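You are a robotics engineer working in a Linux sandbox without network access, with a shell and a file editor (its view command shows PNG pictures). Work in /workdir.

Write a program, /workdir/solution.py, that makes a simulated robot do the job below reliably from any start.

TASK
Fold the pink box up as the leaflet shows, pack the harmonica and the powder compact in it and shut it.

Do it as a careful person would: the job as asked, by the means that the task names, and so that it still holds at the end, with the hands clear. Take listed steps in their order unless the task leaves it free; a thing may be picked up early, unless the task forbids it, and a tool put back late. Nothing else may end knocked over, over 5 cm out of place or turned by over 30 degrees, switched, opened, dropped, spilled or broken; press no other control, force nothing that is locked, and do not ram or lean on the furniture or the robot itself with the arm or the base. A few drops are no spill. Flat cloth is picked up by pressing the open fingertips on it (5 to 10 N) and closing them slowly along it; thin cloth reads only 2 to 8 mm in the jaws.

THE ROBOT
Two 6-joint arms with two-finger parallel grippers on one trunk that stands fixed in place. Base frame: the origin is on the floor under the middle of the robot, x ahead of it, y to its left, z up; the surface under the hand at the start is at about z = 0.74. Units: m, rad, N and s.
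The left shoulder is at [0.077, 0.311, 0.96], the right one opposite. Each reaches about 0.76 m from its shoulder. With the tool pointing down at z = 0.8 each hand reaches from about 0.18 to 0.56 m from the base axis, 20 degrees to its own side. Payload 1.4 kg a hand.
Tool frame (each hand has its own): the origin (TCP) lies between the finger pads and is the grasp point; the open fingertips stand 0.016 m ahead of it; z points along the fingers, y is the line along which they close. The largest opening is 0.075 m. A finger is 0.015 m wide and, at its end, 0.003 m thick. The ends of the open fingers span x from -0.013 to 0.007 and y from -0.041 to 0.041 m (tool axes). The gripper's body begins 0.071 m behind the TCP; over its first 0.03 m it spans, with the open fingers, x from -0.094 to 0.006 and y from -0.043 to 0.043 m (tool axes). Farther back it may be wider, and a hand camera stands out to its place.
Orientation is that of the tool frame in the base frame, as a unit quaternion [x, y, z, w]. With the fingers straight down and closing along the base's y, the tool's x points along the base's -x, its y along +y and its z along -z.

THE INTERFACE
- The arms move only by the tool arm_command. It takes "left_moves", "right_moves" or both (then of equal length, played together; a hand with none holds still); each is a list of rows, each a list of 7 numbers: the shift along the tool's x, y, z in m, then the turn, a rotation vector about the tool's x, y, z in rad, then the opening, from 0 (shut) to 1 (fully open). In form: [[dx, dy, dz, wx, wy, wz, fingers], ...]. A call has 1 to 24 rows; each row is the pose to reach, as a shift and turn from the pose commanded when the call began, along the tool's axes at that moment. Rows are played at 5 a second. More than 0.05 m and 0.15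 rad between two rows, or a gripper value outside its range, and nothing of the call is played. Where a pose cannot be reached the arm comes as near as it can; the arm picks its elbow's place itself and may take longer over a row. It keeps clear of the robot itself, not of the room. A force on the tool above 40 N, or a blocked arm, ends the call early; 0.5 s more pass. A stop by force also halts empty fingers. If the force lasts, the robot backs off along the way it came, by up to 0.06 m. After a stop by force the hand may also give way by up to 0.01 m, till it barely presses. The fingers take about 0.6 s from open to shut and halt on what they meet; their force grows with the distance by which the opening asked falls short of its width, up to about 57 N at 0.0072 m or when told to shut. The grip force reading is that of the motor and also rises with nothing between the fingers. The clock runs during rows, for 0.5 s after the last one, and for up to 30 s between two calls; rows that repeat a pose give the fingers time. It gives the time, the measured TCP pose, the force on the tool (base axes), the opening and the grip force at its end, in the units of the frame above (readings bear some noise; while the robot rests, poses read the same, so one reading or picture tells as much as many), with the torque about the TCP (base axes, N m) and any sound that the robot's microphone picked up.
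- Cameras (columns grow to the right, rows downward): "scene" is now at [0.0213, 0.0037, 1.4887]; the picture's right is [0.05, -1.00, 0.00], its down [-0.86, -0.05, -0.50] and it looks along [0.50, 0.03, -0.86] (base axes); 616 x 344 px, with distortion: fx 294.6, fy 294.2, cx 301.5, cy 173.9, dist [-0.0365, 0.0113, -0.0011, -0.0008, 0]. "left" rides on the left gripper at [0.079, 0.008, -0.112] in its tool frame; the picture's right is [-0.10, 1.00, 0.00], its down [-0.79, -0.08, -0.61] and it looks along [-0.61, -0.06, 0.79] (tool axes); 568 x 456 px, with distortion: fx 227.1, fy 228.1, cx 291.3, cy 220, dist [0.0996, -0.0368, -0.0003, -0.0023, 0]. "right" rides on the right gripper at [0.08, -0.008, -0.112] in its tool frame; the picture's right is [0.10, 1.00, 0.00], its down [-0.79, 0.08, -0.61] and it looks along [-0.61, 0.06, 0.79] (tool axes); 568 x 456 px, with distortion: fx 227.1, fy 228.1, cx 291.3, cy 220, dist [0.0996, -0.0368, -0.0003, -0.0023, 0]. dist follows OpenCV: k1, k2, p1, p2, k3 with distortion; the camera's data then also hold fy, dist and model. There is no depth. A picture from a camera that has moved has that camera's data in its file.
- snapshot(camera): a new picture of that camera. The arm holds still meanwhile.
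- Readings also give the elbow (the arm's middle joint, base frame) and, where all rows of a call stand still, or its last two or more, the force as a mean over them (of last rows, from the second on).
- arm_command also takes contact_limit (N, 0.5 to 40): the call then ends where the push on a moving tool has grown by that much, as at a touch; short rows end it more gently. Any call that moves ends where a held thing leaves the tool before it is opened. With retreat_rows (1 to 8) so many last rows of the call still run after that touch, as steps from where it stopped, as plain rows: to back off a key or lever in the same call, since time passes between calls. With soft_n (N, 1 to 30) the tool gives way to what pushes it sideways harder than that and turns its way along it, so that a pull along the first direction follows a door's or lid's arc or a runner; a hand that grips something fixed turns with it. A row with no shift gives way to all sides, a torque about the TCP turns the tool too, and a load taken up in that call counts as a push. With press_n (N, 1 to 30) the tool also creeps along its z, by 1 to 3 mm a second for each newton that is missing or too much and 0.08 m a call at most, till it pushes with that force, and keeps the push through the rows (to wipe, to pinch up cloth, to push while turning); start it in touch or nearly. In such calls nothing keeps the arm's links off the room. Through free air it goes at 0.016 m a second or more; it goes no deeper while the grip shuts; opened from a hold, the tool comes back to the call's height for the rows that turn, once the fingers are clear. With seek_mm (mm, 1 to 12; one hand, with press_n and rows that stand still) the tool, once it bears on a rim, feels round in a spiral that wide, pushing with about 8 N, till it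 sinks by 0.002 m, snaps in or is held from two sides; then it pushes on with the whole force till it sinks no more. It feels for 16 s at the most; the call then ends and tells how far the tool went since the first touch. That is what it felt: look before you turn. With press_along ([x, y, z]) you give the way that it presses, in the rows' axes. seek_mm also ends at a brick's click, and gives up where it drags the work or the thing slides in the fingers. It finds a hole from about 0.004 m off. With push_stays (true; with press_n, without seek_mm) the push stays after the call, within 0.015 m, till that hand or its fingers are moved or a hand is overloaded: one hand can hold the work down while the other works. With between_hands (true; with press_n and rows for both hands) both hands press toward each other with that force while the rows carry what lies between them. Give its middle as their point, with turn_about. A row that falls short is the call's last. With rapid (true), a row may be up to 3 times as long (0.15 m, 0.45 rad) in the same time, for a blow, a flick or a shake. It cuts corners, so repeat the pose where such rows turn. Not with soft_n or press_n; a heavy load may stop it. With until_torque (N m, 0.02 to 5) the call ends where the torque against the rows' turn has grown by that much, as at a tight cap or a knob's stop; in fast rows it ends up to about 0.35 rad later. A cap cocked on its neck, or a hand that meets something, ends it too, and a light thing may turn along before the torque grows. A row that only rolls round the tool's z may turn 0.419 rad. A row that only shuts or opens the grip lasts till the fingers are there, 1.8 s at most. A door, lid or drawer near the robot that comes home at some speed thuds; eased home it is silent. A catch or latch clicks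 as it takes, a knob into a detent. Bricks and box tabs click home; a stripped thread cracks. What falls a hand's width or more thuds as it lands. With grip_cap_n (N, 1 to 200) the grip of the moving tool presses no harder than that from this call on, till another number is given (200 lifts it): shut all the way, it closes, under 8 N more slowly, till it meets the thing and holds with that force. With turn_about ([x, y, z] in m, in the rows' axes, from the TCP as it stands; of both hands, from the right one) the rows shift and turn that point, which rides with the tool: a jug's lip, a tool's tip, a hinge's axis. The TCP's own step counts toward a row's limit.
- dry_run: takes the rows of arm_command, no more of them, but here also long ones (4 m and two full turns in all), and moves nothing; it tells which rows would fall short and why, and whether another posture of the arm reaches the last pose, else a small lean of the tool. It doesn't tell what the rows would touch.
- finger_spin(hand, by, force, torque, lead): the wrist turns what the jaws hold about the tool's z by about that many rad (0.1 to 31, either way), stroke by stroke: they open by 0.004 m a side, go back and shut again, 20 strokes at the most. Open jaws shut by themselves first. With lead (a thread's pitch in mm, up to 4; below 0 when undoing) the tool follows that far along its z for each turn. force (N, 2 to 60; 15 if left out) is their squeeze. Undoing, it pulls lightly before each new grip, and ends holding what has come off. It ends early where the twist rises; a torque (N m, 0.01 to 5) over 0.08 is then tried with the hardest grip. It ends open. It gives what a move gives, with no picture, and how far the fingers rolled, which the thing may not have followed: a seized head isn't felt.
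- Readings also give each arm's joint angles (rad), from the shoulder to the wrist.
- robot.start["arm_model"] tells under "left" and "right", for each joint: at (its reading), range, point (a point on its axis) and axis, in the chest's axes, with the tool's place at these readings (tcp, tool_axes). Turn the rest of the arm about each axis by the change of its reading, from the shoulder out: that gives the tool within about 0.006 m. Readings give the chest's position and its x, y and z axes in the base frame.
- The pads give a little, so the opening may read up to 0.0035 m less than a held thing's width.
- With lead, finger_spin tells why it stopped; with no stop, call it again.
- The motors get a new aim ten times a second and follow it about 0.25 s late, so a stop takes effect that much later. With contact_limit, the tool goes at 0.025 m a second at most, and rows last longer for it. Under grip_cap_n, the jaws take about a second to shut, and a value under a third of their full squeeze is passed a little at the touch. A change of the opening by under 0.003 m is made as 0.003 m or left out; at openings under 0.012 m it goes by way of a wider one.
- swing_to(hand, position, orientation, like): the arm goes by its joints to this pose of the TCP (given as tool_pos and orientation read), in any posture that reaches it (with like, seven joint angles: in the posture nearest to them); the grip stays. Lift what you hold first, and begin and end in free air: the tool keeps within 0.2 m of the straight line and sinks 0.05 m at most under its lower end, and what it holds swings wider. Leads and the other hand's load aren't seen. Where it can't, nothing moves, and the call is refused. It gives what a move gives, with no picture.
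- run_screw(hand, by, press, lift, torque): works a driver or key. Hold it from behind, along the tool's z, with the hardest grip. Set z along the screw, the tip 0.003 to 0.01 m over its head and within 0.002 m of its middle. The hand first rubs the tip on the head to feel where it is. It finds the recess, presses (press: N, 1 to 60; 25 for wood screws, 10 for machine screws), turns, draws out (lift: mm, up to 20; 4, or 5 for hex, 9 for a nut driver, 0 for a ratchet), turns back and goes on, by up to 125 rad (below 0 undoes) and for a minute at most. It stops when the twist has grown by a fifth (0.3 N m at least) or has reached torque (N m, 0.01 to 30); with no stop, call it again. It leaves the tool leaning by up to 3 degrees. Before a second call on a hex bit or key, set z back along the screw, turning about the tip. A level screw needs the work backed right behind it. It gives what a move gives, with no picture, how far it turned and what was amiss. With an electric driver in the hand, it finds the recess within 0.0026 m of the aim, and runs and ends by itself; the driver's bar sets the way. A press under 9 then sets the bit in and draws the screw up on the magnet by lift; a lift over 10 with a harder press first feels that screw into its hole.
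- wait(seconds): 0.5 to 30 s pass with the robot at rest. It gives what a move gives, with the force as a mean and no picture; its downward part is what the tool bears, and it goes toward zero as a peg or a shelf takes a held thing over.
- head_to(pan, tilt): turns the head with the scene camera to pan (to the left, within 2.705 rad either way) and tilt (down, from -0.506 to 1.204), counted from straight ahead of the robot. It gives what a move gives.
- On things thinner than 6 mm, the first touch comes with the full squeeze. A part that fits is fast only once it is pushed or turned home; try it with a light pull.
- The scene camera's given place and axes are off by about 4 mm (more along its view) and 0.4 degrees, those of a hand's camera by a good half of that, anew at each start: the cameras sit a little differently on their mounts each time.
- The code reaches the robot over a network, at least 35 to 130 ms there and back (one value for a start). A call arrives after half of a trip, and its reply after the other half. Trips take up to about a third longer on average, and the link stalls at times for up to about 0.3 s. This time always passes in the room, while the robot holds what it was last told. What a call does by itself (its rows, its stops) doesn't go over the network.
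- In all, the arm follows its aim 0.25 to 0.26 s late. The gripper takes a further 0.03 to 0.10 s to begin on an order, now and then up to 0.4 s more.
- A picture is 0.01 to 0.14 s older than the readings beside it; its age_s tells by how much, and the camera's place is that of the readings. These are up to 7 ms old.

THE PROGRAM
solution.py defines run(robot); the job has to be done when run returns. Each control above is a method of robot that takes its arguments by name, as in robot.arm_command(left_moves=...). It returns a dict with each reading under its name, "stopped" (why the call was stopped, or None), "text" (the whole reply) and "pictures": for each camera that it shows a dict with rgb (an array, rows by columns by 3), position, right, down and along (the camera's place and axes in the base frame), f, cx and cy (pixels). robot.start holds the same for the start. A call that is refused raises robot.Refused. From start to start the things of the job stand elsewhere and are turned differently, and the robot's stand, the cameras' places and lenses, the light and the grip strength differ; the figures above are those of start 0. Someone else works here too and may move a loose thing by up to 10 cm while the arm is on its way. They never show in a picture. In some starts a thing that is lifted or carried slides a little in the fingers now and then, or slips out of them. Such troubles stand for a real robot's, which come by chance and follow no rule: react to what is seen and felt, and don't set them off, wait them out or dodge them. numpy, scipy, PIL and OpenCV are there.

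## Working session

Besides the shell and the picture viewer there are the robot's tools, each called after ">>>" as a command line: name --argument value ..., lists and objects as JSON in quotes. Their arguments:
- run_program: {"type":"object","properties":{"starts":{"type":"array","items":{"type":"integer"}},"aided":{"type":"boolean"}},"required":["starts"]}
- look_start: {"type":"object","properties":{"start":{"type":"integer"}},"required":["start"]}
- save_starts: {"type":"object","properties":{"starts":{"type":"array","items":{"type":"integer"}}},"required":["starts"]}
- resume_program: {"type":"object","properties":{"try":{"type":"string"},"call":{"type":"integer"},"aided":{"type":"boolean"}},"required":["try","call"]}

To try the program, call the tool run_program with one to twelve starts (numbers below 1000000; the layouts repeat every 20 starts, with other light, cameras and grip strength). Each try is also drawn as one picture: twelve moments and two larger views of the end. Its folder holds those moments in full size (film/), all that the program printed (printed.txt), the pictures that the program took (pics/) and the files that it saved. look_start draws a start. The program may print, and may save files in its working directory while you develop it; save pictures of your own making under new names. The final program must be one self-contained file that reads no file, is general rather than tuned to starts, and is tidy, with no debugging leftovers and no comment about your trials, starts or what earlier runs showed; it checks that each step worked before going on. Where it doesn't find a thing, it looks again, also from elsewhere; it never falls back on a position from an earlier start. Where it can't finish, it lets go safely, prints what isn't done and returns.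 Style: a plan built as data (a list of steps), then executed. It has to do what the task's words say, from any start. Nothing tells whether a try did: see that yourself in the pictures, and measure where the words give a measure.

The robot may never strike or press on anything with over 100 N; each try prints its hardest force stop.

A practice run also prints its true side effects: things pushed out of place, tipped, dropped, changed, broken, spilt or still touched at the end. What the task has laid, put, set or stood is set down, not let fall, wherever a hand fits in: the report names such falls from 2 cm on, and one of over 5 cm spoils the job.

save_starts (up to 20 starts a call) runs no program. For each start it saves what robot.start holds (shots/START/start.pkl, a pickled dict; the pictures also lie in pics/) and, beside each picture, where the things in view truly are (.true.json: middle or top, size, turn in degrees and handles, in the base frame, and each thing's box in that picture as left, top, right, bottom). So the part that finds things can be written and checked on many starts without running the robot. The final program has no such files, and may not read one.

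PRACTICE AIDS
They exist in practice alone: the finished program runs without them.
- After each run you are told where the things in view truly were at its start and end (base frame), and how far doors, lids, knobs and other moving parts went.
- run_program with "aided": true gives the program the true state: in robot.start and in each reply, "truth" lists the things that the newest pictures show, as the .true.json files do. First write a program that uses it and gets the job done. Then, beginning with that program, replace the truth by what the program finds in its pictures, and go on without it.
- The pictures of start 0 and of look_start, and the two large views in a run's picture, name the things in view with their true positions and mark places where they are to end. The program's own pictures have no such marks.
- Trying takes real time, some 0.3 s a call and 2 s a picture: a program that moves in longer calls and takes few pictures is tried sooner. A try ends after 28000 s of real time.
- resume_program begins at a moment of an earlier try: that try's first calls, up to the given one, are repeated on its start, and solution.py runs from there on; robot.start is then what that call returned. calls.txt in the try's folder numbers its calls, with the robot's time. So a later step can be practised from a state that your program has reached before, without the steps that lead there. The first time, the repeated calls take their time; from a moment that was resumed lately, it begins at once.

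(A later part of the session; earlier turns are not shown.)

View /workdir/v/a.png

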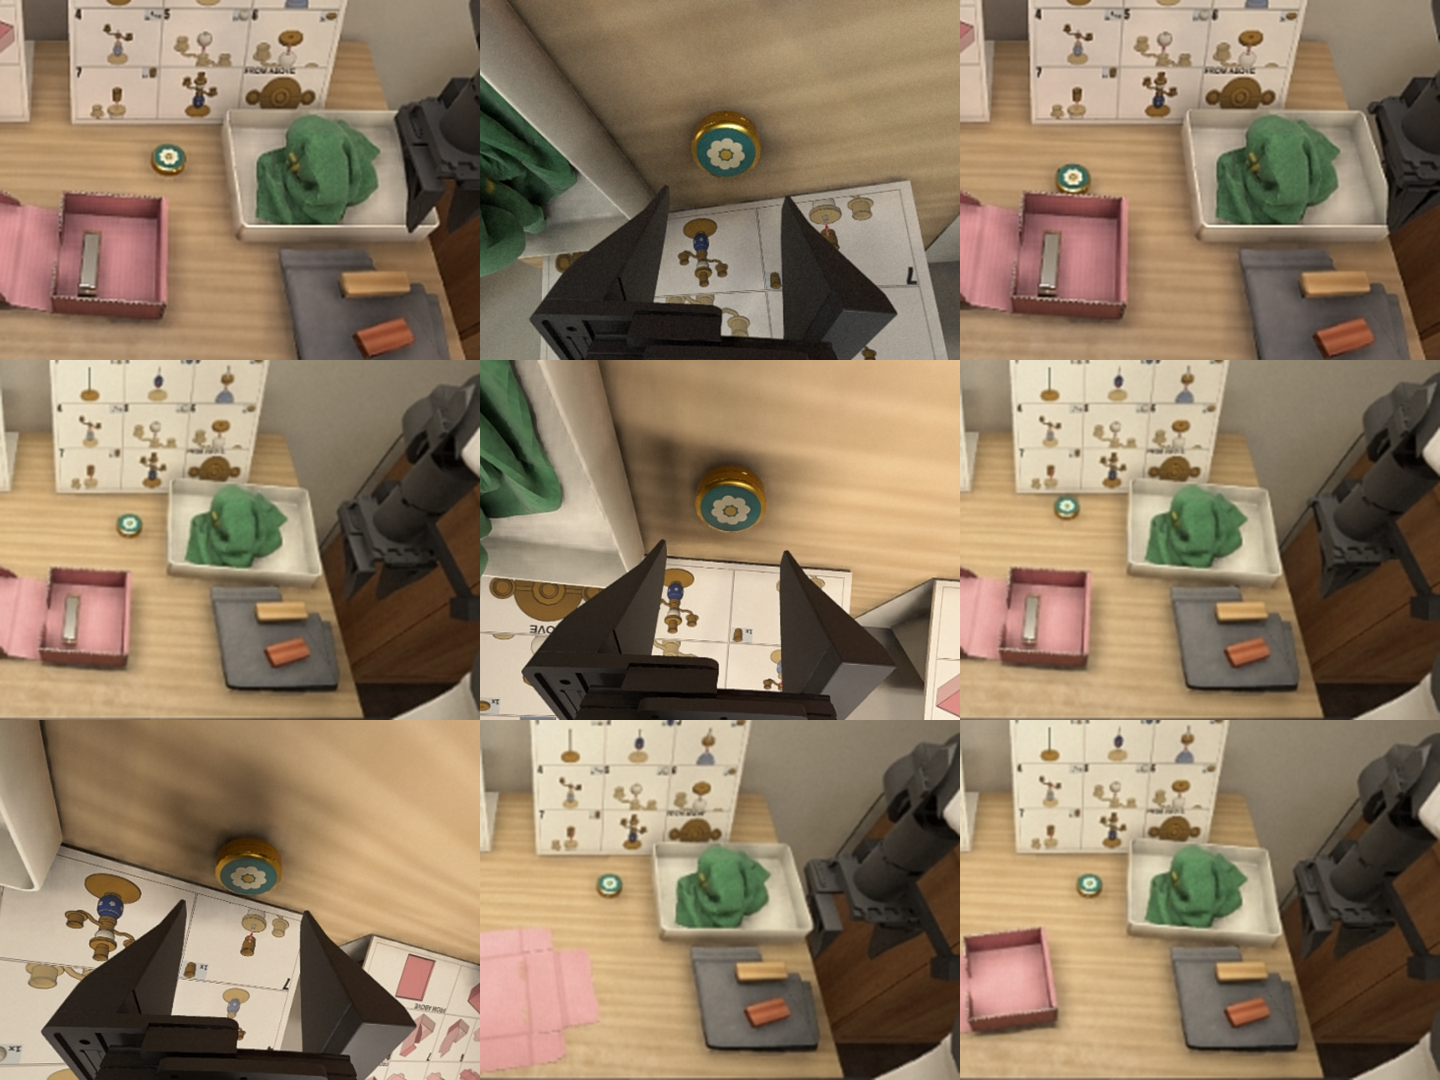

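```bash
cd /workdir; C=250,40,510,235; python dev/show.py 117_start307 242:$C 245 249:$C 279:$C 343:$C 347:$C; sed -n 240,256p runs/117_start307/calls.txt; cat src/h_fold.py
```

```text
240 424.5 s snapshot
241 424.6 s snapshot
242 425.0 s snapshot
243 428.1 s arm_command
244 429.3 s arm_command
245 429.4 s snapshot
246 431.2 s arm_command
247 433.4 s arm_command
248 436.1 s arm_command
249 436.1 s snapshot
250 437.8 s arm_command
251 442.8 s arm_command
252 444.1 s arm_command
253 444.2 s snapshot
254 445.6 s arm_command
255 448.1 s arm_command
256 449.4 s arm_command

# ---------------------------------------------------------------- folding

FINGER = 3.0
BITE = 13.0


def crease_keeps(bend):
    """The angle to which a crease springs back from its sharpest bend."""
    return max(0.0, 0.57 * (bend - 12.5))


def touch_down(job, hand, pose, above=12):
    """Lowers a hand gently onto its place and then builds up the pose's push."""
    job.hands.move(hand, pose.shifted(above * UP), mm=14)
    job.hands.learn_trim(hand)
    job.hands.move(hand, pose.shifted(-UP), pose, mm=4)


def carried(pose, shift, twist):
    """A pose that goes along as the box is shifted and turned."""
    return pose.but(at=turn(UP, twist) @ pose.at + shift, axes=turn(UP, twist) @ pose.axes)


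ON_INNER_WALL = Pose((-10, -170, CARD), frame(leaning(V, 24), V), 0)
ON_FRONT_WALL = ON_INNER_WALL.but(at=(-10, -124, CARD))
ON_LID = Pose((35, 255, CARD), frame(-UP, V), 0)


DRAG_GRIPS = {"left": ON_LID.but(at=(25, 165, CARD)), "right": ON_FRONT_WALL.but(at=(-40, -120, CARD))}


def drag_once(job):
    """Slides the blank with each hand's fingertips pressed on one of its ends, the harder the farther that end goes."""
    hands = job.hands
    for hand, grip in DRAG_GRIPS.items():
        hands.travel(hand, grip.shifted(80 * UP))
    job.check("scene")
    shift, twist = way_to(job, job.work_place)
    ways = {hand: carried(grip, shift, twist).at - grip.at for hand, grip in DRAG_GRIPS.items()}
    lengths = {hand: np.linalg.norm(way) + 1 for hand, way in ways.items()}
    longest, pushes = max(lengths.values()), {}
    for hand, grip in DRAG_GRIPS.items():
        press = 2 + 11 * lengths[hand] / longest
        touch_down(job, hand, grip.but(push=-press * UP))
        pushes[hand] = press * (0.5 * ways[hand] / lengths[hand] - UP)
    count = 1 + int(longest / 24)
    for share in np.minimum(np.arange(1, count + 5) / count, 1):
        goals = {hand: carried(grip, share * shift, share * twist).but(push=pushes[hand]) for hand, grip in DRAG_GRIPS.items()}
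        hands.move_both(goals, {hand: length / count / 4.5 for hand, length in lengths.items()})
        lags = {hand: (goal.at - hands.pose(hand).at) * (1, 1, 0) for hand, goal in goals.items()}
        if share == 1 and max(map(np.linalg.norm, lags.values())) < 5:
            break
        pushes = {hand: pushes[hand] + 0.1 * lags[hand] for hand in HANDS}
    for lift in (0, 60):
        hands.move_both({hand: hands.pose(hand).shifted(lift * UP) for hand in HANDS}, dict.fromkeys(HANDS, 20))
    job.belief.reset(PART["box"], job.work_place, (0.01, 0.01, 0.06))
    if not job.look("scene", 10):
        find_box(job)


def drag(job, mm):
    """Slides the blank to its work place, unless it lies within so many mm of it."""
    for _ in range(4):
        if not is_at(job, job.work_place, mm, 0.007 * mm):
            drag_once(job)
    if not is_at(job, job.work_place, 18, 0.12):
        raise Trouble("the box does not slide to where it can be worked on")


class Crease:
    """The crease of a panel whose parent lies flat, as a hand that closes its jaws along `jaws` works it."""

    def __init__(self, name, along, jaws):
        (u, v), (du, dv) = PANELS[name][1:3]
        self.name, self.out, self.jaws = name, np.array([du, dv, 0.0]), np.array(jaws, float)
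        self.hinge = np.array([u, along, CARD / 2] if du else [along, v, CARD / 2])
        self.width = max(np.dot(corner - self.hinge[:2], (du, dv)) for corner in PANELS[name][3][0])
        self.outer = np.sign(np.dot(self.jaws, self.out))

    def axes(self, tilt):
        return frame(leaning(self.out, tilt), self.jaws)

    def on_outside(self, angle, radius):
        """A point on the panel's outer face when it stands at this angle."""
        return self.hinge + radius * leaning(self.out, 90 + angle) + CARD / 2 * leaning(self.out, angle)

    def hover(self, angle=0):
        """Open jaws over the panel, from where the hand's camera sees it."""
        return self.astride(-3, WIDE, 12).shifted((45 + 0.6 * angle) * UP)

    def astride(self, tilt, gap, inset, press=0.0):
        """The inner fingertip presses on the card, so far inside the crease."""
        return Pose(self.hinge - inset * self.out + CARD / 2 * UP, self.axes(tilt), gap,
                    (0, -self.outer * (gap / 2 + FINGER), TIP), -press * UP)

    def by_edge(self, angle, press=0.0, gap=None):
        """The panel's edge lies a little way up the outer pad; the inner fingertip lies on its face."""
        slant = np.radians(min(angle, 90))
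        if gap is None:
            gap = min(WIDE, BITE / np.tan(slant) + CARD / np.sin(slant))
        return Pose(self.on_outside(angle, self.width), self.axes(max(angle - 90, 0)), gap,
                    (0, self.outer * gap / 2, TIP - BITE), -press * UP)

    def on_face(self, angle, tilt, gap, press):
        """The outer fingertip presses on the outer face of a panel that is bent over."""
        return Pose(self.on_outside(angle, self.width - BITE), self.axes(tilt), gap,
                    (0, self.outer * gap / 2, TIP), press * leaning(-self.out, 0.5 * (180 - angle)))


def pry_up(job, hand, crease, tilt=23, press=27):
    """Pins the card with one fingertip, grips the lying panel's edge with the other pad and tilts the hand.

    Each stroke starts from what the crease kept of the last. True once two have held."""
    hands, gap, level, strokes = job.hands, 67.5, -3, 0
    inset = gap + FINGER - crease.width
    tilted = crease.astride(tilt, gap - 6, inset - 3, press)
    for _ in range(5):
        touch_down(job, hand, crease.astride(level, WIDE, inset, press))
        hands.move(hand, crease.astride(level, gap, inset, press).but(gap=gap - 9), rest=3, grip_cap_n=18)
        if hands.reading[hand + "_grip_force"] < 3 and not strokes:
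            hands.move(hand, crease.astride(level, WIDE, inset), crease.astride(level, WIDE, inset).shifted(12 * UP))
            level = max(level - 2.5, -8)
            continue
        hands.move(hand, tilted.but(gap=gap - 20), degrees=6)
        strokes += hands.reading[hand + "_grip_force"] > 3
        hands.move(hand, tilted.but(gap=WIDE, push=-12 * UP), rest=1)
        hands.move(hand, crease.astride(tilt, WIDE, inset), crease.astride(tilt / 2, WIDE, inset).shifted(12 * UP))
        if strokes == 2:
            break
    hands.move(hand, crease.hover(), grip_cap_n=200)
    job.expect(crease.name, 7 * strokes, 3)
    return strokes == 2


def pinch_up(job, hand, crease, top):
    """Shuts the jaws on a raised panel, which stands it up, and bends it on to `top`. True if they hold it."""
    angle = job.angle(crease.name)
    touch_down(job, hand, crease.by_edge(angle, gap=WIDE).shifted(8 * crease.out), above=25)
    poses = [crease.by_edge(a, 6) for a in (angle, 30, 40, 50, 65, 90, top) if a >= angle]
    job.hands.move(hand, *[pose.but(gap=max(pose.gap - 5, 0)) for pose in poses], mm=6, degrees=5, rest=1)
    return job.hands.gap(hand) > 0.8


# How a bent panel is pressed down: its angle, the hand's tilt, the jaws' gap and the push.
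PRESS_SIDE = ((136, 44, 0, 19.5), (141, 42, 14, 22), (149, 20, 26, 24.5), (157, 4, 28, 26))
PRESS_WING = ((130, 38, 0, 8), (139, 34, 14, 9), (156, 16, 26, 10), (176, 2, 28, 18))
PRESS_FLAP = ((134, 40, 0, 4), (134, 36, 14, 3))


def press_flat(job, hand, crease, pressing):
    """Bends a raised panel over, presses it down and lets it rise again slowly. False if the jaws missed it."""
    if not pinch_up(job, hand, crease, pressing[0][0] - 4):
        job.hands.move(hand, job.hands.pose(hand).but(gap=WIDE), crease.hover(90))
        return False
    bend = pressing[-1][0]
    kept = crease_keeps(bend) + 5
    for row in pressing:
        job.hands.move(hand, crease.on_face(*row), mm=6, degrees=4, rest=1)
    last = crease.on_face(kept - 16, 0, 28, 0)
    job.hands.move(hand, *[crease.on_face(a, 0, 28, 0) for a in np.linspace(bend - 12, kept - 16, 5)], mm=10)
    job.hands.move(hand, last.shifted(35 * UP), crease.hover(kept))
    job.expect(crease.name, kept)
    for name in CREASES:
        if PANELS[name][0] == crease.name:
            job.expect(name, -17)
    return True


def fold_lying(job, hand, crease, pressing):
    """Folds a panel that lies on the table: pries it up, then presses it flat so that it stays upright."""
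    job.hands.travel(hand, crease.hover(100))
    for _ in range(4):
        job.hands.move(hand, crease.hover(job.angle(crease.name)))
        job.check(hand)
        if job.angle(crease.name) < 24:
            if not pry_up(job, hand, crease):
                continue
            job.check(hand)
        if press_flat(job, hand, crease, pressing):
            job.check(hand)
            if job.shows(crease.name, 10):
                return
        job.expect(crease.name, 18, 8)
    raise Trouble(f"the {crease.name} panel does not stay up")


def lift_edge(job, hand, crease):
    """Pries the inner wall up a little, so that a finger gets under its edge."""
    job.hands.travel(hand, crease.hover().shifted(70 * UP))
    job.hands.move(hand, crease.hover())
    job.check(hand)
    if not pry_up(job, hand, crease, 38, 22):
        raise Trouble("the inner wall does not come off the table")
    job.expect(crease.name, 20, 5)


def on_panel(angles, name, spot, pointing, face, gap=0.0, press=0.0):
    """Fingertips at a spot of a panel, pointing along it, with the tool's y out of its inner (1) or outer (-1) face."""
    R, t = panel_poses(angles)[name]
    return Pose(R @ (*spot, CARD / 2) + t, R @ frame((*pointing, 0), face * UP), gap, push=-press * UP)


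def back_off(pose, mm):
    return pose.shifted(-mm * pose.axes[:, 2])


def pin(job, hand, pose, press):
    """Holds the card down on the table with the shut fingertips."""
    job.hands.travel(hand, pose.shifted(110 * UP))
    touch_down(job, hand, pose.but(push=-press * UP))


def fold_ear(job, hand, name, face, slant):
    """Pinches an ear from above and twists it well past its place."""
    side, (u, v), (_, dv), _ = PANELS[name]
    s, stands, splay, top = np.sign(u), job.angle(side), job.angle(name), 163

    def grip(ear, wall=88, gap=0.0):
        return on_panel({**job.belief.angles(), side: wall, name: ear}, name, (s * 123, v + dv * 38), (-s, dv * slant), face, gap)

    def around(ear):
        return grip(ear, gap=45).but(at=grip(ear, stands).at)

    job.hands.travel(hand, around(splay / 2).shifted(85 * UP))
    job.hands.move(hand, around(splay / 2).shifted(40 * UP))
    job.check(hand)
    job.hands.move(hand, around(splay / 2), mm=14)
    job.hands.move(hand, grip(0), mm=4, rest=1)
    job.hands.move(hand, *[grip(ear) for ear in np.linspace(0, top, 7)[1:]], rest=1)
    held = job.hands.gap(hand) > 0.8
    kept = crease_keeps(top)
    job.hands.move(hand, grip(110), grip(kept), around(kept), around(kept).shifted(85 * UP), mm=14)
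    if not held:
        raise Trouble(f"the {name} slipped from the jaws")
    job.expect(name, kept)
    job.check(hand)


def flatten_ear(job, hand, name):
    """Sweeps a back ear round with one finger and squeezes it against its side wall, so that it stays square."""
    side, (u, v), _, _ = PANELS[name]
    s, height = np.sign(u), 36
    root = s * (81.5 + height / np.tan(np.radians(job.angle(side))))

    def finger(inward, behind, gap, push=(0, 0)):
        axes = frame(leaning(-V, 14) + 0.008 * max(4 - inward, 0) * s * U, U)
        return Pose((root - s * inward, v + behind, height), axes, gap, (0, -s * gap / 2, TIP), (-s * push[0], push[1], push[1]))

    job.hands.travel(hand, finger(-32, 44, 0).shifted(90 * UP))
    job.hands.move(hand, finger(-32, 44, 0).shifted(45 * UP))
    job.check(hand)
    job.hands.move(hand, finger(-32, 44, 0), finger(-8, 44, 0), finger(10, 42, 0, (1.7, -1)), finger(32, 30, 0, (0.5, -2)),
                   finger(34, 26, 66, (0, -2.3)), finger(33, 0, 62, (0, -2.5)), finger(25, -26, 52, (0, -1.5)), mm=10)
    shut = finger(0, -28, 0).but(at=(s * 80, v - 28, height))
    job.hands.move(hand, shut, mm=4, rest=2)
    held = job.hands.gap(hand) > 4
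    job.hands.move(hand, finger(16, -28, 18), finger(38, -12, 41), finger(40, 12, 48), finger(40, 12, 60).shifted(40 * UP),
                   finger(40, -40, 60).shifted(40 * UP), finger(40, -40, 60), mm=12)
    job.hands.move(hand, finger(50, -40, 44, (2, 0)), mm=4, rest=1)
    job.hands.move(hand, finger(40, -40, 66), finger(40, -40, 66).shifted(70 * UP), mm=12)
    if not held:
        raise Trouble(f"the {name} slipped from the finger")
    job.expect(name, crease_keeps(175))
    job.expect(side, 87)
    job.check(hand)


def side_grip(job, wall, gap=0.0, press=0.0):
    return on_panel({**job.belief.angles(), "side+": wall}, "side+", (122, 30), (-1, -0.85), -1, gap, press)


def hold_side(job, hand):
    """Pinches the far side wall, as it leans, and presses the box onto the table."""
    around = side_grip(job, 87, 70)
    job.hands.travel(hand, around.shifted(90 * UP))
    job.hands.move(hand, around.shifted(40 * UP))
    job.check(hand)
    job.hands.move(hand, around, mm=14)
    job.hands.move(hand, side_grip(job, 87), rest=2)
    if job.hands.gap(hand) < 0.8:
        raise Trouble("the jaws missed the side wall")
    job.hands.move(hand, side_grip(job, 90.5, 0, 16))


def let_go(job, hand):
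    """Takes a hand's push off, opens jaws that hold card, lifts the hand clear and parks it."""
    pose = job.hands.pose(hand)
    holding = job.hands.gap(hand) > pose.gap + 0.8
    rise = max(125 - pose.at[2], 40 * holding) * UP
    if rise[2] > 10:
        free = pose.but(gap=job.hands.gap(hand) + 32) if holding else pose
        job.hands.move(hand, pose, free, rest=1, grip_cap_n=200)
        job.hands.move(hand, free.shifted(0.6 * rise), free.shifted(rise + 30 * SIDE[hand] * V))
    job.hands.park(hand)


ALONG_FRONT = -38


def raise_front(job, hand):
    """Pinches the pried inner wall and carries the front wall up by it, with little bend between the two."""
    def grip(front, bend, gap=0.0):
        angles = {**job.belief.angles(), "front": front, "rim": 0.15 * bend, "inner": 0.85 * bend}
        return on_panel(angles, "inner", (ALONG_FRONT, -200 + BITE), (0, 1), 1, gap)

    def under_edge(front, bend, gap):
        pose = grip(front, bend)
        return Pose(back_off(pose, BITE).at, slanted, gap, (0, -gap / 2 - CARD / 2, TIP - BITE - 2))

    slanted = frame(leaning(V, 42), V)
    outside = Pose((ALONG_FRONT, -210, 2), slanted, 40, (0, -20, TIP))
    job.hands.travel(hand, outside.shifted(110 * UP))
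    job.hands.move(hand, outside.shifted(50 * UP))
    job.check(hand)
    touch_down(job, hand, outside)
    job.hands.move(hand, outside.shifted(19 * V), under_edge(1, 24, 30), under_edge(5, 32, 12), grip(10, 38), mm=6, rest=1)
    job.hands.move(hand, *[grip(front, 40 - 0.25 * front) for front in (24, 38, 52, 66, 78)], mm=10, rest=1)
    held = job.hands.gap(hand) > 0.8
    job.hands.move(hand, grip(60, 20), grip(40, 20), grip(40, 20, 36), back_off(grip(40, 20, 36), 35), mm=12)
    if not held:
        raise Trouble("the jaws missed the inner wall")


def on_inner_wall(front, rim, inner, reach, tilt, gap, ahead, down):
    """The leading fingertip on the inner wall's outer face, `reach` beyond its crease, pushing ahead and down."""
    R, t = panel_poses({**dict.fromkeys(CREASES, 0), "front": front, "rim": rim, "inner": inner})["inner"]
    return Pose(R @ (ALONG_FRONT, -142.5 - reach, 0) + t, frame(leaning(V, tilt), V), gap,
                (0, gap / 2 + FINGER / 2, TIP), ahead * V - down * UP)


# The inner wall is pushed close to its crease, so that the narrow rim bends first.
UPRIGHT = [(50, 3, 26, 16, 45, 50, 1.5, 0), (65, 3, 29, 15, 45, 50, 2, 0), (80, 4, 32, 15, 45, 44, 2.5, 0.5)]
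ROLL_OVER = [(90, 8, 40, 15, 48, 36, 6, 4), (90, 22, 45, 15, 48, 30, 6.5, 7.5), (90, 48, 45, 16, 36, 25, 4.5, 9),
             (90, 72, 45, 18, 24, 23, 3, 9), (90, 90, 47, 23, 10, 23, 2, 7)]
ROLL_DOWN = [(90, 90, 56, 32, 2, 26, 2, 5), (90, 90, 62, 45, 0, 30, 2, 4), (90, 90, 65, 54, 0, 32, 2, 2)]


def roll_in(job, hand):
    """Pushes the front wall upright, rolls the inner wall in over the ears and squeezes it home."""
    def push(rows):
        for row in rows:
            job.hands.move(hand, on_inner_wall(*row), mm=8)

    start = on_inner_wall(34, 2, 22, 16, 45, 50, 0, 0)
    job.hands.move(hand, start.shifted((0, -55, 45)), start.shifted((0, -35, 0)), start.shifted((0, -8, 0)), mm=14)
    push(UPRIGHT)
    for name, angle, sigma in zip(("front", "rim", "inner"), UPRIGHT[-1], (8, 2, 6)):
        job.expect(name, angle, sigma)
    job.check(hand)
    push(ROLL_OVER)
    job.hands.move(OTHER[hand], side_grip(job, 88.7, 0, 16))
    push(ROLL_DOWN)
    job.hands.move(hand, astride_front(8), astride_front(0), mm=4, rest=2)
    for name, angle in (("front", 90), ("rim", 88), ("inner", 92)):
        job.expect(name, angle, 0.5)


def astride_front(gap, height=11):
    """The jaws about the double wall, leant so that the other hand has room on the rim."""
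    return Pose((ALONG_FRONT, -73, height), frame(leaning(U, 25), V), gap)


def holds_front(job, hand):
    return 6 < job.hands.gap(hand) < 12


def clasp_front(job, hand):
    """Shuts a double wall that has sprung open: one finger stands the front wall up, the other sweeps the inner in."""
    def outside(v, height, tilt, gap, ahead=0.0):
        return Pose((ALONG_FRONT, v, height), frame(leaning(V, tilt), V), gap, (0, -gap / 2, TIP), ahead * V)

    job.hands.travel(hand, outside(-150, 130, 45, 66))
    job.hands.move(hand, outside(-150, 30, 45, 66))
    job.hands.move(hand, outside(-110, 30, 45, 66), outside(-80, 40, 45, 66, 2.5), outside(-79, 38, 20, 52, 2.5),
                   outside(-79, 24, 5, 42, 2.5), outside(-79, 14, 0, 36, 2), mm=8)
    job.hands.move(hand, astride_front(8), astride_front(0), mm=4, rest=2)


ON_RIM = Pose((62, -71, 63), frame(-0.33 * U - 0.55 * V - UP, U + 0.5 * V), 0)


def seat_tabs(job, hand):
    """The other hand presses on the rim while the jaws ease off the double wall, till both tabs have clicked home."""
    hands, helper = job.hands, OTHER[hand]
    if not holds_front(job, hand):
        clasp_front(job, hand)
    if not holds_front(job, hand):
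        raise Trouble("the inner wall does not lie against the front wall")
    job.hold = None
    let_go(job, helper)
    hands.travel(helper, ON_RIM.shifted((0, 70, 80)))
    hands.move(helper, ON_RIM.shifted((0, 15, 30)))
    job.check(helper)
    grip = hands.pose(hand)
    touch_down(job, helper, ON_RIM.but(push=-8 * UP))
    for press in (20, 24, 26, 26, 26):
        if hands.clicks < 2:
            hands.move(hand, grip, rest=2)
            hands.move(helper, ON_RIM.but(push=-press * UP), rest=1)
            hands.move(hand, grip.but(gap=10), grip.but(gap=10), grip.but(gap=16), rest=1)
    hands.move(helper, ON_RIM, ON_RIM.shifted(15 * UP), ON_RIM.shifted((0, 70, 80)))
    hands.park(helper)
    hands.move(hand, grip.but(gap=40), grip.but(gap=44).shifted(80 * UP))
    if not hands.clicks:
        raise Trouble("the tabs do not click home")
```

View /workdir/v/a.png

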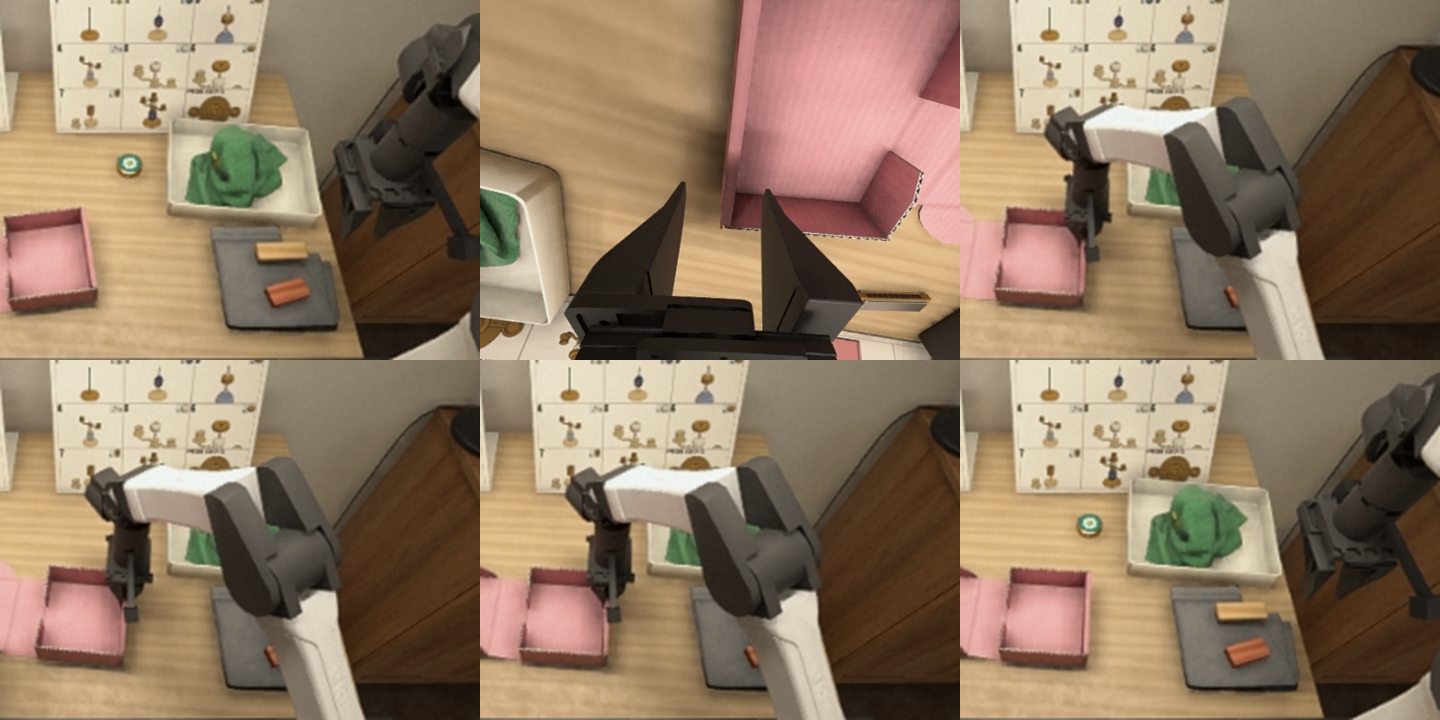

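```bash
cd /workdir; C=300,70,480,205; python dev/show.py 117_start307 4:$C 35:$C 38:$C 50:$C 88:$C 240:$C 202 212 125; cat src/f_hands.py
```

```text
# ---------------------------------------------------------------- moving the hands

WIDE = 75.0
TIP = 16.0
# A hand that is commanded farther ahead of its place than this (m) is taken for blocked.
LONGEST_LEAD = 0.1
# How far a hand may fall short of a pose, in mm; a degree counts as 1.7 mm.
WORST_MISS = 30
# An elbow that is straighter than this (rad) has to swing far and fast for a small move of the hand.
BENT_ELBOW = 0.7
STAND_FRONT, STAND_TOP = 0.17, 0.88


class Trouble(Exception):
    """A step did not work."""


@dataclass(frozen=True)
class Pose:
    """Where a hand is to be, in box axes and mm: its `point` (tool axes) is at `at` and pushes with `push` (N)."""
    at: tuple
    axes: np.ndarray
    gap: float = WIDE
    point: tuple = (0, 0, TIP)
    push: tuple = (0, 0, 0)

    def but(self, **changes):
        return replace(self, **changes)

    def shifted(self, shift):
        return self.but(at=np.add(self.at, shift), push=(0, 0, 0))

    def toward(self, other, share):
        def mix(a, b):
            return np.multiply(a, 1 - share) + np.multiply(b, share)
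        return Pose(mix(self.at, other.at), self.axes @ from_rotvec(share * to_rotvec(self.axes.T @ other.axes)),
                    mix(self.gap, other.gap), mix(self.point, other.point), mix(self.push, other.push))


def read_pose(reading, hand):
    return Rotation.from_quat(reading[hand + "_orientation"]).as_matrix(), np.array(reading[hand + "_tool_pos"])


def relative_row(origin, command):
    (R, place), (axes, at, gap) = origin, command
    return [*map(float, R.T @ (at - place)), *map(float, to_rotvec(R.T @ axes)), gap / WIDE]


def is_slight(report):
    """Whether a call ended for no more than something that slid off the fingers or a row that fell just short."""
    short = re.search(r"short by ([\d.]+) m and ([\d.]+) rad", report)
    return float(short[1]) < 0.005 and float(short[2]) < 0.15 if short else "left the tool" in report


class Hands:
    """Drives the arms, making up for their flaws, their softness and their joints' friction.

    The robot counts rows from the pose last commanded, which is kept as a hand's `aim`."""

    def __init__(self, robot, belief):
        self.robot, self.belief, self.arms = robot, belief, belief.arms
        self.reading, self.clicks = robot.start, 0
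        self.aim = {hand: read_pose(self.reading, hand) for hand in HANDS}
        self.goal, self.load, self.way, self.trim = {}, {}, {}, {}
        self.opening = {hand: min(WIDE, self.gap(hand)) for hand in HANDS}
        self.parking = {hand: arm.solve_afresh(np.diag([-1.0, 1, -1]), np.array([0.3, SIDE[hand] * 0.36, 0.99]))[0]
                        for hand, arm in self.arms.items()}
        for hand in HANDS:
            self.give_up_goal(hand)

    def call(self, control, **arguments):
        """Calls one of the robot's controls and counts the clicks that were heard meanwhile."""
        reply = getattr(self.robot, control)(**arguments)
        self.clicks += "".join(re.findall("heard:.*", reply["text"])).count("click")
        return reply

    def give_up_goal(self, hand):
        self.goal[hand] = self.joints(hand)
        self.load[hand], self.way[hand], self.trim[hand] = np.zeros((3, 6))

    def joints(self, hand):
        return np.array(self.reading[hand + "_joint angles"])[JOINTS]

    def gap(self, hand):
        return self.reading[hand + "_finger_gap"] * 1000

    def pose(self, hand, point=(0, 0, TIP), q=None):
        """The pose that a hand has, or has at the joint readings q."""
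        R, place = self.arms[hand].pose(self.joints(hand) if q is None else q, self.belief.flaw(hand))
        B, centre = self.belief.box()
        return Pose(B.T @ ((place - centre) * 1000 + R @ point), B.T @ R, self.opening[hand], point)

    def solve(self, hand, pose, seed=None):
        """Joint readings for a pose, the joint torques of its push, and the miss in mm."""
        B, centre = self.belief.box()
        R, arm, flaw = B @ pose.axes, self.arms[hand], self.belief.flaw(hand)
        lever = R @ pose.point / 1000
        place = centre + B @ pose.at / 1000 - lever
        q, miss = arm.solve_afresh(R, place, flaw) if seed is None else arm.solve(R, place, seed, flaw)
        force = B @ pose.push
        return q, arm.chain(q)[2].T @ np.r_[force, np.cross(lever, force)], miss * 1000

    def outward(self, hand, pose):
        """The level direction from an arm's foot to a pose."""
        B, centre = self.belief.box()
        return unit((pose.at + B.T @ (centre - self.arms[hand].points[0]) * 1000) * (1, 1, 0))

    def strain(self, hand, pose):
        """How far (mm) a hand falls short of a pose that lies a little farther out, and how near its joints' ends are."""
        q, _, miss = self.solve(hand, pose.shifted(10 * self.outward(hand, pose)))
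        return miss + 20 * max(0.2 - np.minimum(q - self.arms[hand].low, self.arms[hand].high - q).min(), 0)

    def raised(self, hand, pose, mm):
        """A pose so much higher, drawn in toward the arm's foot as far as it takes to keep the elbow bent."""
        poses = [pose.shifted(mm * UP - slope * max(mm - 24, 0) * self.outward(hand, pose)) for slope in (0, 0.15, 0.3, 0.45)]
        return next((higher for higher in poses if self.solve(hand, higher)[0][2] > BENT_ELBOW), poses[-1])

    def command(self, hand):
        """The pose to command so that a hand reaches its goal and pushes with its load; it keeps off the stand."""
        arm, goal = self.arms[hand], self.goal[hand]
        lead = self.load[hand] / STIFFNESS + FRICTION_LAG * self.way[hand] + self.trim[hand]
        lead = lead * LONGEST_LEAD / max(np.linalg.norm(arm.pose(goal + lead)[1] - arm.pose(goal)[1]), LONGEST_LEAD)
        axes, place = arm.pose(np.clip(goal + lead, arm.low + 0.01, arm.high - 0.01))
        half = self.opening[hand] / 2 + 25
        corners = [(x, side * y, z) for x, y, z in ((0, half, -51), (-90, half, -51), (-8, 43, -70), (98, 0, -122)) for side in (-1, 1)]
        corners = place + np.array(corners) @ axes.T / 1000
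        place[0] += STAND_FRONT - corners[corners[:, 2] < STAND_TOP, 0].min(initial=STAND_FRONT)
        return axes, place, self.opening[hand]

    def play(self, paths, **options):
        """Runs, for one hand or both, a path of (joint readings, joint torques, opening in mm)."""
        queue = [{} for _ in max(paths.values(), key=len)]
        for hand, path in paths.items():
            for commands, (q, load, gap) in zip(queue, path + path[-1:] * len(queue)):
                self.way[hand] = np.clip(self.way[hand] + (q - self.goal[hand]) / 0.002, -1, 1)
                self.goal[hand], self.load[hand], self.opening[hand] = q, load, float(np.clip(gap, 0, WIDE))
                commands[hand] = self.command(hand)
        self.send(queue, **options)

    def next_rows(self, queue):
        """Takes as much from a queue of commands as one call holds, cut into rows that are short enough."""
        last, rows = self.aim, []
        while queue and len(rows) < 24:
            ways = {hand: (to_rotvec(last[hand][0].T @ axes), at - last[hand][1], gap)
                    for hand, (axes, at, gap) in queue[0].items()}
            count = 1 + int(max(max(np.linalg.norm(twist) / 0.143, np.linalg.norm(shift) / 0.047)
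                                for twist, shift, _ in ways.values()))
            last = {hand: (last[hand][0] @ from_rotvec(twist / count), last[hand][1] + shift / count, gap)
                    for hand, (twist, shift, gap) in ways.items()}
            rows.append(last)
            if count == 1:
                queue.pop(0)
        return rows

    def send(self, queue, **options):
        """Commands a queue of {hand: (axes, place, opening)}. A stop makes both arms aim at where they are."""
        breaks = 0
        while queue:
            rows, before = self.next_rows(queue), self.reading
            moving = list(rows[0])
            self.reading = self.call("arm_command", **options, **{
                hand + "_moves": [relative_row(self.aim[hand], row[hand]) for row in rows] for hand in moving})
            self.aim.update({hand: rows[-1][hand][:2] for hand in moving})
            report = self.reading["stopped"] or "".join(re.findall("out of reach.*", self.reading["text"]))
            if not report:
                continue
            halted, breaks = HANDS if self.reading["stopped"] else moving, breaks + 1
            for hand in halted:
                self.aim[hand] = read_pose(before, hand)
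                if hand in moving or np.linalg.norm(read_pose(self.reading, hand)[1] - self.aim[hand][1]) > 0.006:
                    self.aim_afresh(hand)
            if breaks > 3 or not is_slight(report):
                for hand in halted:
                    self.give_up_goal(hand)
                raise Trouble(f"the {moving[0]} arm's move ended early: {report}")
            for hand in halted:
                if hand not in moving and self.load[hand].any():
                    self.send([{hand: self.command(hand)}])
            row = re.search(r"row (\d+)", report)
            queue = rows[min(int(row[1]) if row else 0, len(rows) - 1):] + queue

    def aim_afresh(self, hand):
        """Commands outright the pose that a hand has, as a stop leaves its aim unknown."""
        self.aim[hand] = read_pose(self.reading, hand)
        with suppress(self.robot.Refused):
            self.reading = self.call("swing_to", hand=hand, position=self.reading[hand + "_tool_pos"],
                                     orientation=self.reading[hand + "_orientation"],
                                     like=self.reading[hand + "_joint angles"])

    def reach(self, hand, pose, seed=None):
        q, load, miss = self.solve(hand, pose, seed)
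        if miss > WORST_MISS:
            raise Trouble(f"a pose is out of the {hand} arm's reach")
        return q, load

    def path(self, hand, poses, mm, degrees):
        """Straight from pose to pose, by at most so many mm and degrees a row."""
        q, load, path = self.goal[hand], self.load[hand], []
        last = self.pose(hand, poses[0].point, q).but(push=poses[0].push)
        for pose in poses:
            count = 1 + int(max(np.linalg.norm(np.subtract(pose.at, last.at)) / mm, abs(pose.gap - last.gap) / 20,
                                np.degrees(np.linalg.norm(to_rotvec(last.axes.T @ pose.axes))) / degrees,
                                abs(self.solve(hand, pose.but(at=last.at, axes=last.axes), q)[1] - load).max() / 2))
            before, first = load, not path
            for share in np.arange(1, count + 1) / count:
                between = last.toward(pose, share)
                q, load = self.reach(hand, between, q)
                load = before + (load - before) * share if first else load
                path.append((q, load, between.gap))
            last = pose
        return path

    def move(self, hand, *poses, mm=25, degrees=7, rest=0, **options):
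        """Goes through the poses and rests for so many rows."""
        path = self.path(hand, poses, mm, degrees)
        self.play({hand: path + path[-1:] * rest}, **options)

    def move_both(self, poses, mm):
        self.play({hand: self.path(hand, [pose], mm[hand], 7) for hand, pose in poses.items()})

    def swing(self, hand, q, gap):
        """Goes by the joints, through free air."""
        count = 2 + int(abs(q - self.goal[hand]).max() / 0.11)
        self.trim[hand] = self.trim[hand] / 2
        self.play({hand: [(step, np.zeros(6), gap) for step in np.linspace(self.goal[hand], q, count + 1)[1:]]})

    def travel(self, hand, pose):
        self.swing(hand, self.reach(hand, pose)[0], pose.gap)

    def learn_trim(self, hand):
        """After a slow move through free air, lets the next moves make up for what this one missed."""
        self.trim[hand] = self.trim[hand] + 0.5 * np.clip(self.goal[hand] - self.joints(hand), -0.01, 0.01)

    def park(self, hand):
        if abs(self.parking[hand] - self.goal[hand]).max() > 0.05:
            self.swing(hand, self.parking[hand], self.opening[hand])
```

View /workdir/v/a.png

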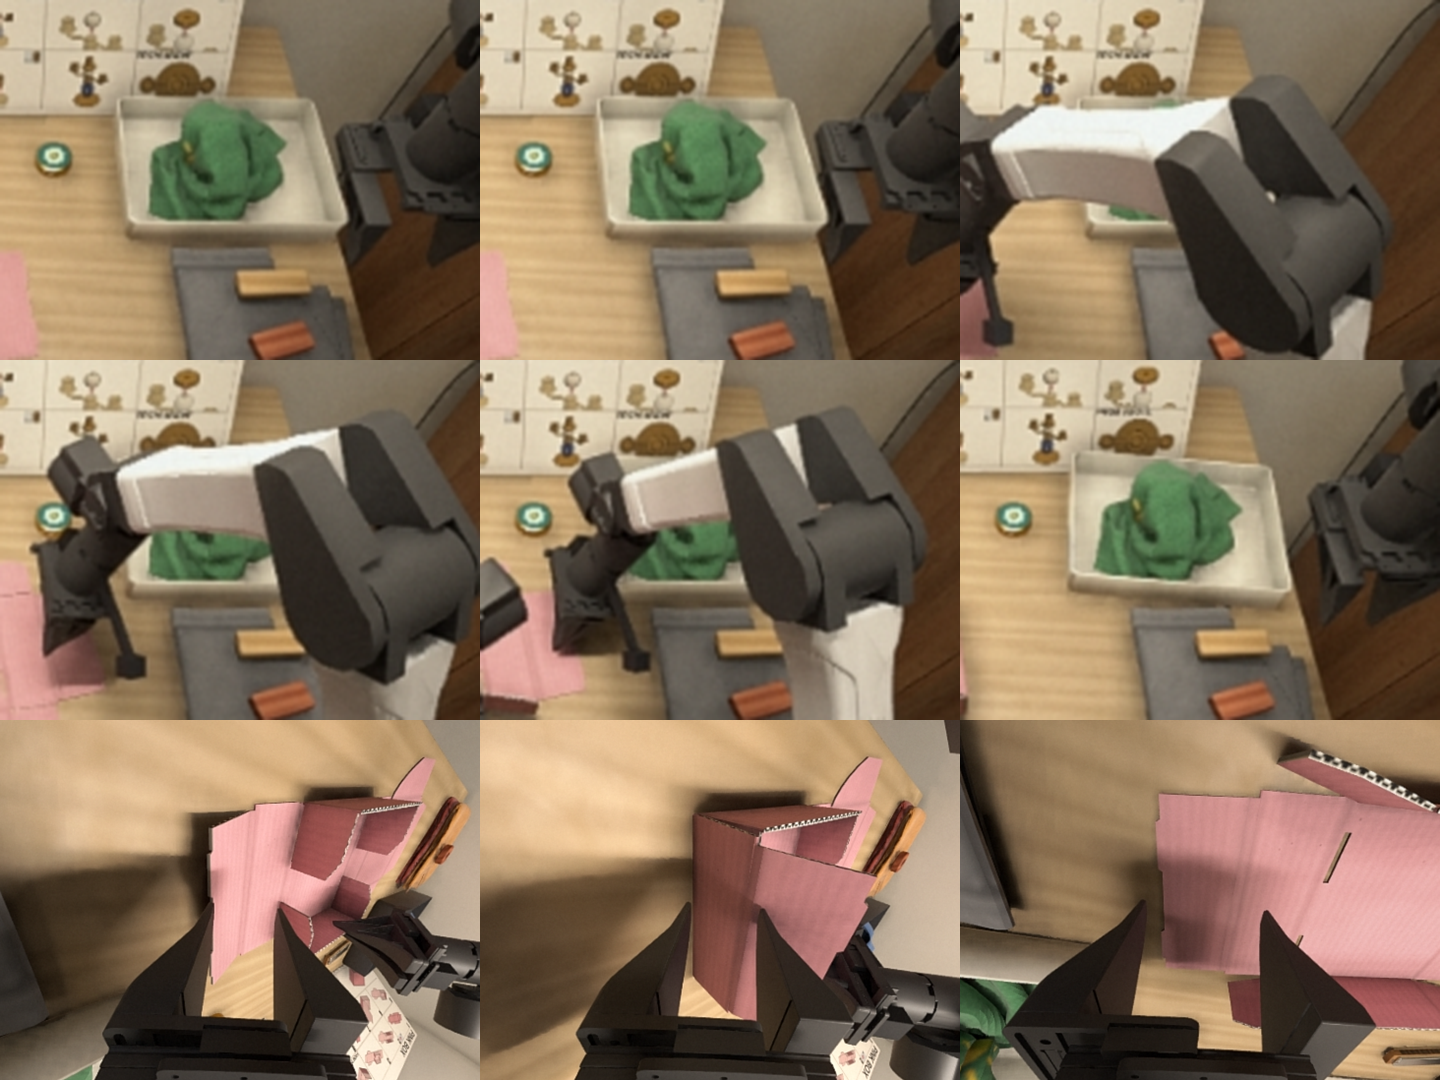

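```bash
cd /workdir; cat dev/clear.py; cat dev/feas.py; cat dev/mk.sh dev/y1.py dev/x1.py
```

```text
"""hand-vs-card clearance; exec after the src code"""
def hand_cloud(g):
    P=[]
    for z in list(np.arange(16,-42,-4.))+[-42,-50]:
        xe=np.interp(-z,[-16,15,30,42],[-6,-35,-55,-94])
        for f in np.linspace(0,1,max(3,int((6-xe)/8))):
            t=3+(16-max(z,-42))*.364*(1-f*.85)
            P+=[(6+(xe-6)*f,s*(g/2+tt),z) for s in(-1,1) for tt in(0,t)]
    P+=[(x,y,z) for x in np.linspace(-94,6,11) for y in np.linspace(-43,43,9) for z in(-55,-71,-85,-100) if z==-55 or x in(-94,6) or abs(y)==43]
    P+=[(x,y,z) for x in np.linspace(62,100,5) for y in np.linspace(-21,21,5) for z in(-100,-115,-130)]+[(x,0,-110) for x in range(10,62,8)]
    P+=[(-44+29*np.cos(a),29*np.sin(a),z) for a in np.arange(0,6.2,.5) for z in range(-110,-200,-15)]
    return np.array(P,float)
def cloud(pose): return (hand_cloud(pose.gap)-pose.point)@pose.axes.T+pose.at
def card_gaps(P,angles):
    out={}
    for n,(R,t) in panel_poses({**dict.fromkeys(CREASES,0),**angles}).items():
        Q=(P-t)@R; best=1e9
        for piece in PANELS[n][3]:
            C=np.array(piece,float); E=np.roll(C,-1,0)-C; d=Q[:,None,:2]-C; s=np.clip((d*E).sum(2)/(E*E).sum(1),0,1)
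            dist=np.linalg.norm(d-s[...,None]*E,axis=2).min(1); cr=E[:,0]*d[...,1]-E[:,1]*d[...,0]
            dist[(cr>=0).all(1)|(cr<=0).all(1)]=0; dw=abs(Q[:,2]-1.5)-1.5
            best=min(best,np.where(dist>0,np.hypot(dist,np.maximum(dw,0)),dw).min())
        out[n]=best
    return out
def near(pose,angles,within=12): return {k:round(v) for k,v in {**card_gaps(cloud(pose),angles),'table':cloud(pose)[:,2].min()}.items() if v<within}
TRAY={'side+':88,'side-':88,'front ear+':90,'front ear-':90,'back ear+':90,'back ear-':90}
"""python3 dev/feas.py x,y,yaw ... [steps=a:b] [v] : runs PLAN of solution.py kinematically at these box poses"""
import sys,types,os,itertools; sys.path.insert(0,'/workdir/dev')
from mock import *
os.makedirs('/tmp/mock',exist_ok=True); os.chdir('/tmp/mock')
M=types.ModuleType('sol'); sys.modules['sol']=M; G=M.__dict__; G['MOCK']=True
exec(compile(open('/workdir/solution.py').read().replace('miss > WORST_MISS','False'),'/workdir/solution.py','exec'),G)
VERB='v' in sys.argv; LIM={'high':-12,'miss':-2,'table':4,'limit':-10,'arms':14,'stand':-1,'clutter':20}
_s=G['Hands'].solve; BAD=[]
def solve(self,h,pose,seed=None):
    r=_s(self,h,pose,seed)
    if r[2]>3: BAD.append((round(r[2]),h[0],np.round(pose.at),np.round(pose.axes[:,2],2).tolist(),np.round(r[0],2).tolist()))
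    return r
G['Hands'].solve=solve
def go(n,steps=range(3,24),pose=None,angles={}):
    M=Mock(n,G); job=G['JOB']=G['Job'](G['Spy'](M)); G['OFFSET'][:2]=OFF[n]; T={t['name']:t for t in M.start['truth']}
    for k in('harmonica','powder compact'): G['PLACES'][k]=np.r_[T[k]['centre'][:2],np.radians(T[k]['yaw'])]
    G['make_room'](job,*G['PLAN'][3 if steps[0]<17 else 16].arguments)
    t=T['pink box']; job.belief.mean[:3]=job.work_place if steps[0]>4 else [*t['centre'][:2],np.radians(t['yaw'])]
    if pose: job.belief.mean[:3]=job.work_place=np.array([pose[0]/1000,pose[1]/1000,np.radians(pose[2])])
    for k,a in angles.items(): job.belief.mean[G['FOLD'][k]]=a
    for h in('left','right'): job.hands.park(h)
    out=[]
    for i in steps:
        step=G['PLAN'][i]; G['WORST'].clear(); BAD.clear()
        try: G['carry_out'](job,G['replace'](step,work=G['make_room']) if step.work.__name__=='make_room' else step)
        except G['Trouble'] as e: G['WORST']['T'+str(e)[:20]]=-99
        bad={k:v for k,v in G['WORST'].items() if v<LIM.get(k,0)}; out.append((i,bad))
        for k in bad if VERB else (): print('    ',i,k,bad[k],G['WHY'].get(k,''))
        if VERB and BAD: print('    ',i,len(BAD),*max(BAD,key=lambda b:b[0]))
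    return out
OFF=[(50,0),(0,-50),(-50,50),(0,-100),(0,50),(-50,50),(-50,-50),(0,100),(0,0),(-50,0),(0,0),(0,-50),(0,-50),(0,-50),(0,0),(-50,-50),(0,100),(-50,-50),(-50,0),(50,0)]
def show(pose,out): print(pose,' | '.join(f"{w} "+','.join(f'{k[0]}{v}' for k,v in b.items()) for w,b in out if b))
#!/bin/bash
cd /workdir; cat src/*.py dev/wrap.py "$@" > solution.py
ATTEMPTS=3; MAXCALLS=700
def run(robot): dev_run(robot)
LAST=23; ATTEMPTS=2
def run(robot): dev_run(robot,('108_start133',345))
```

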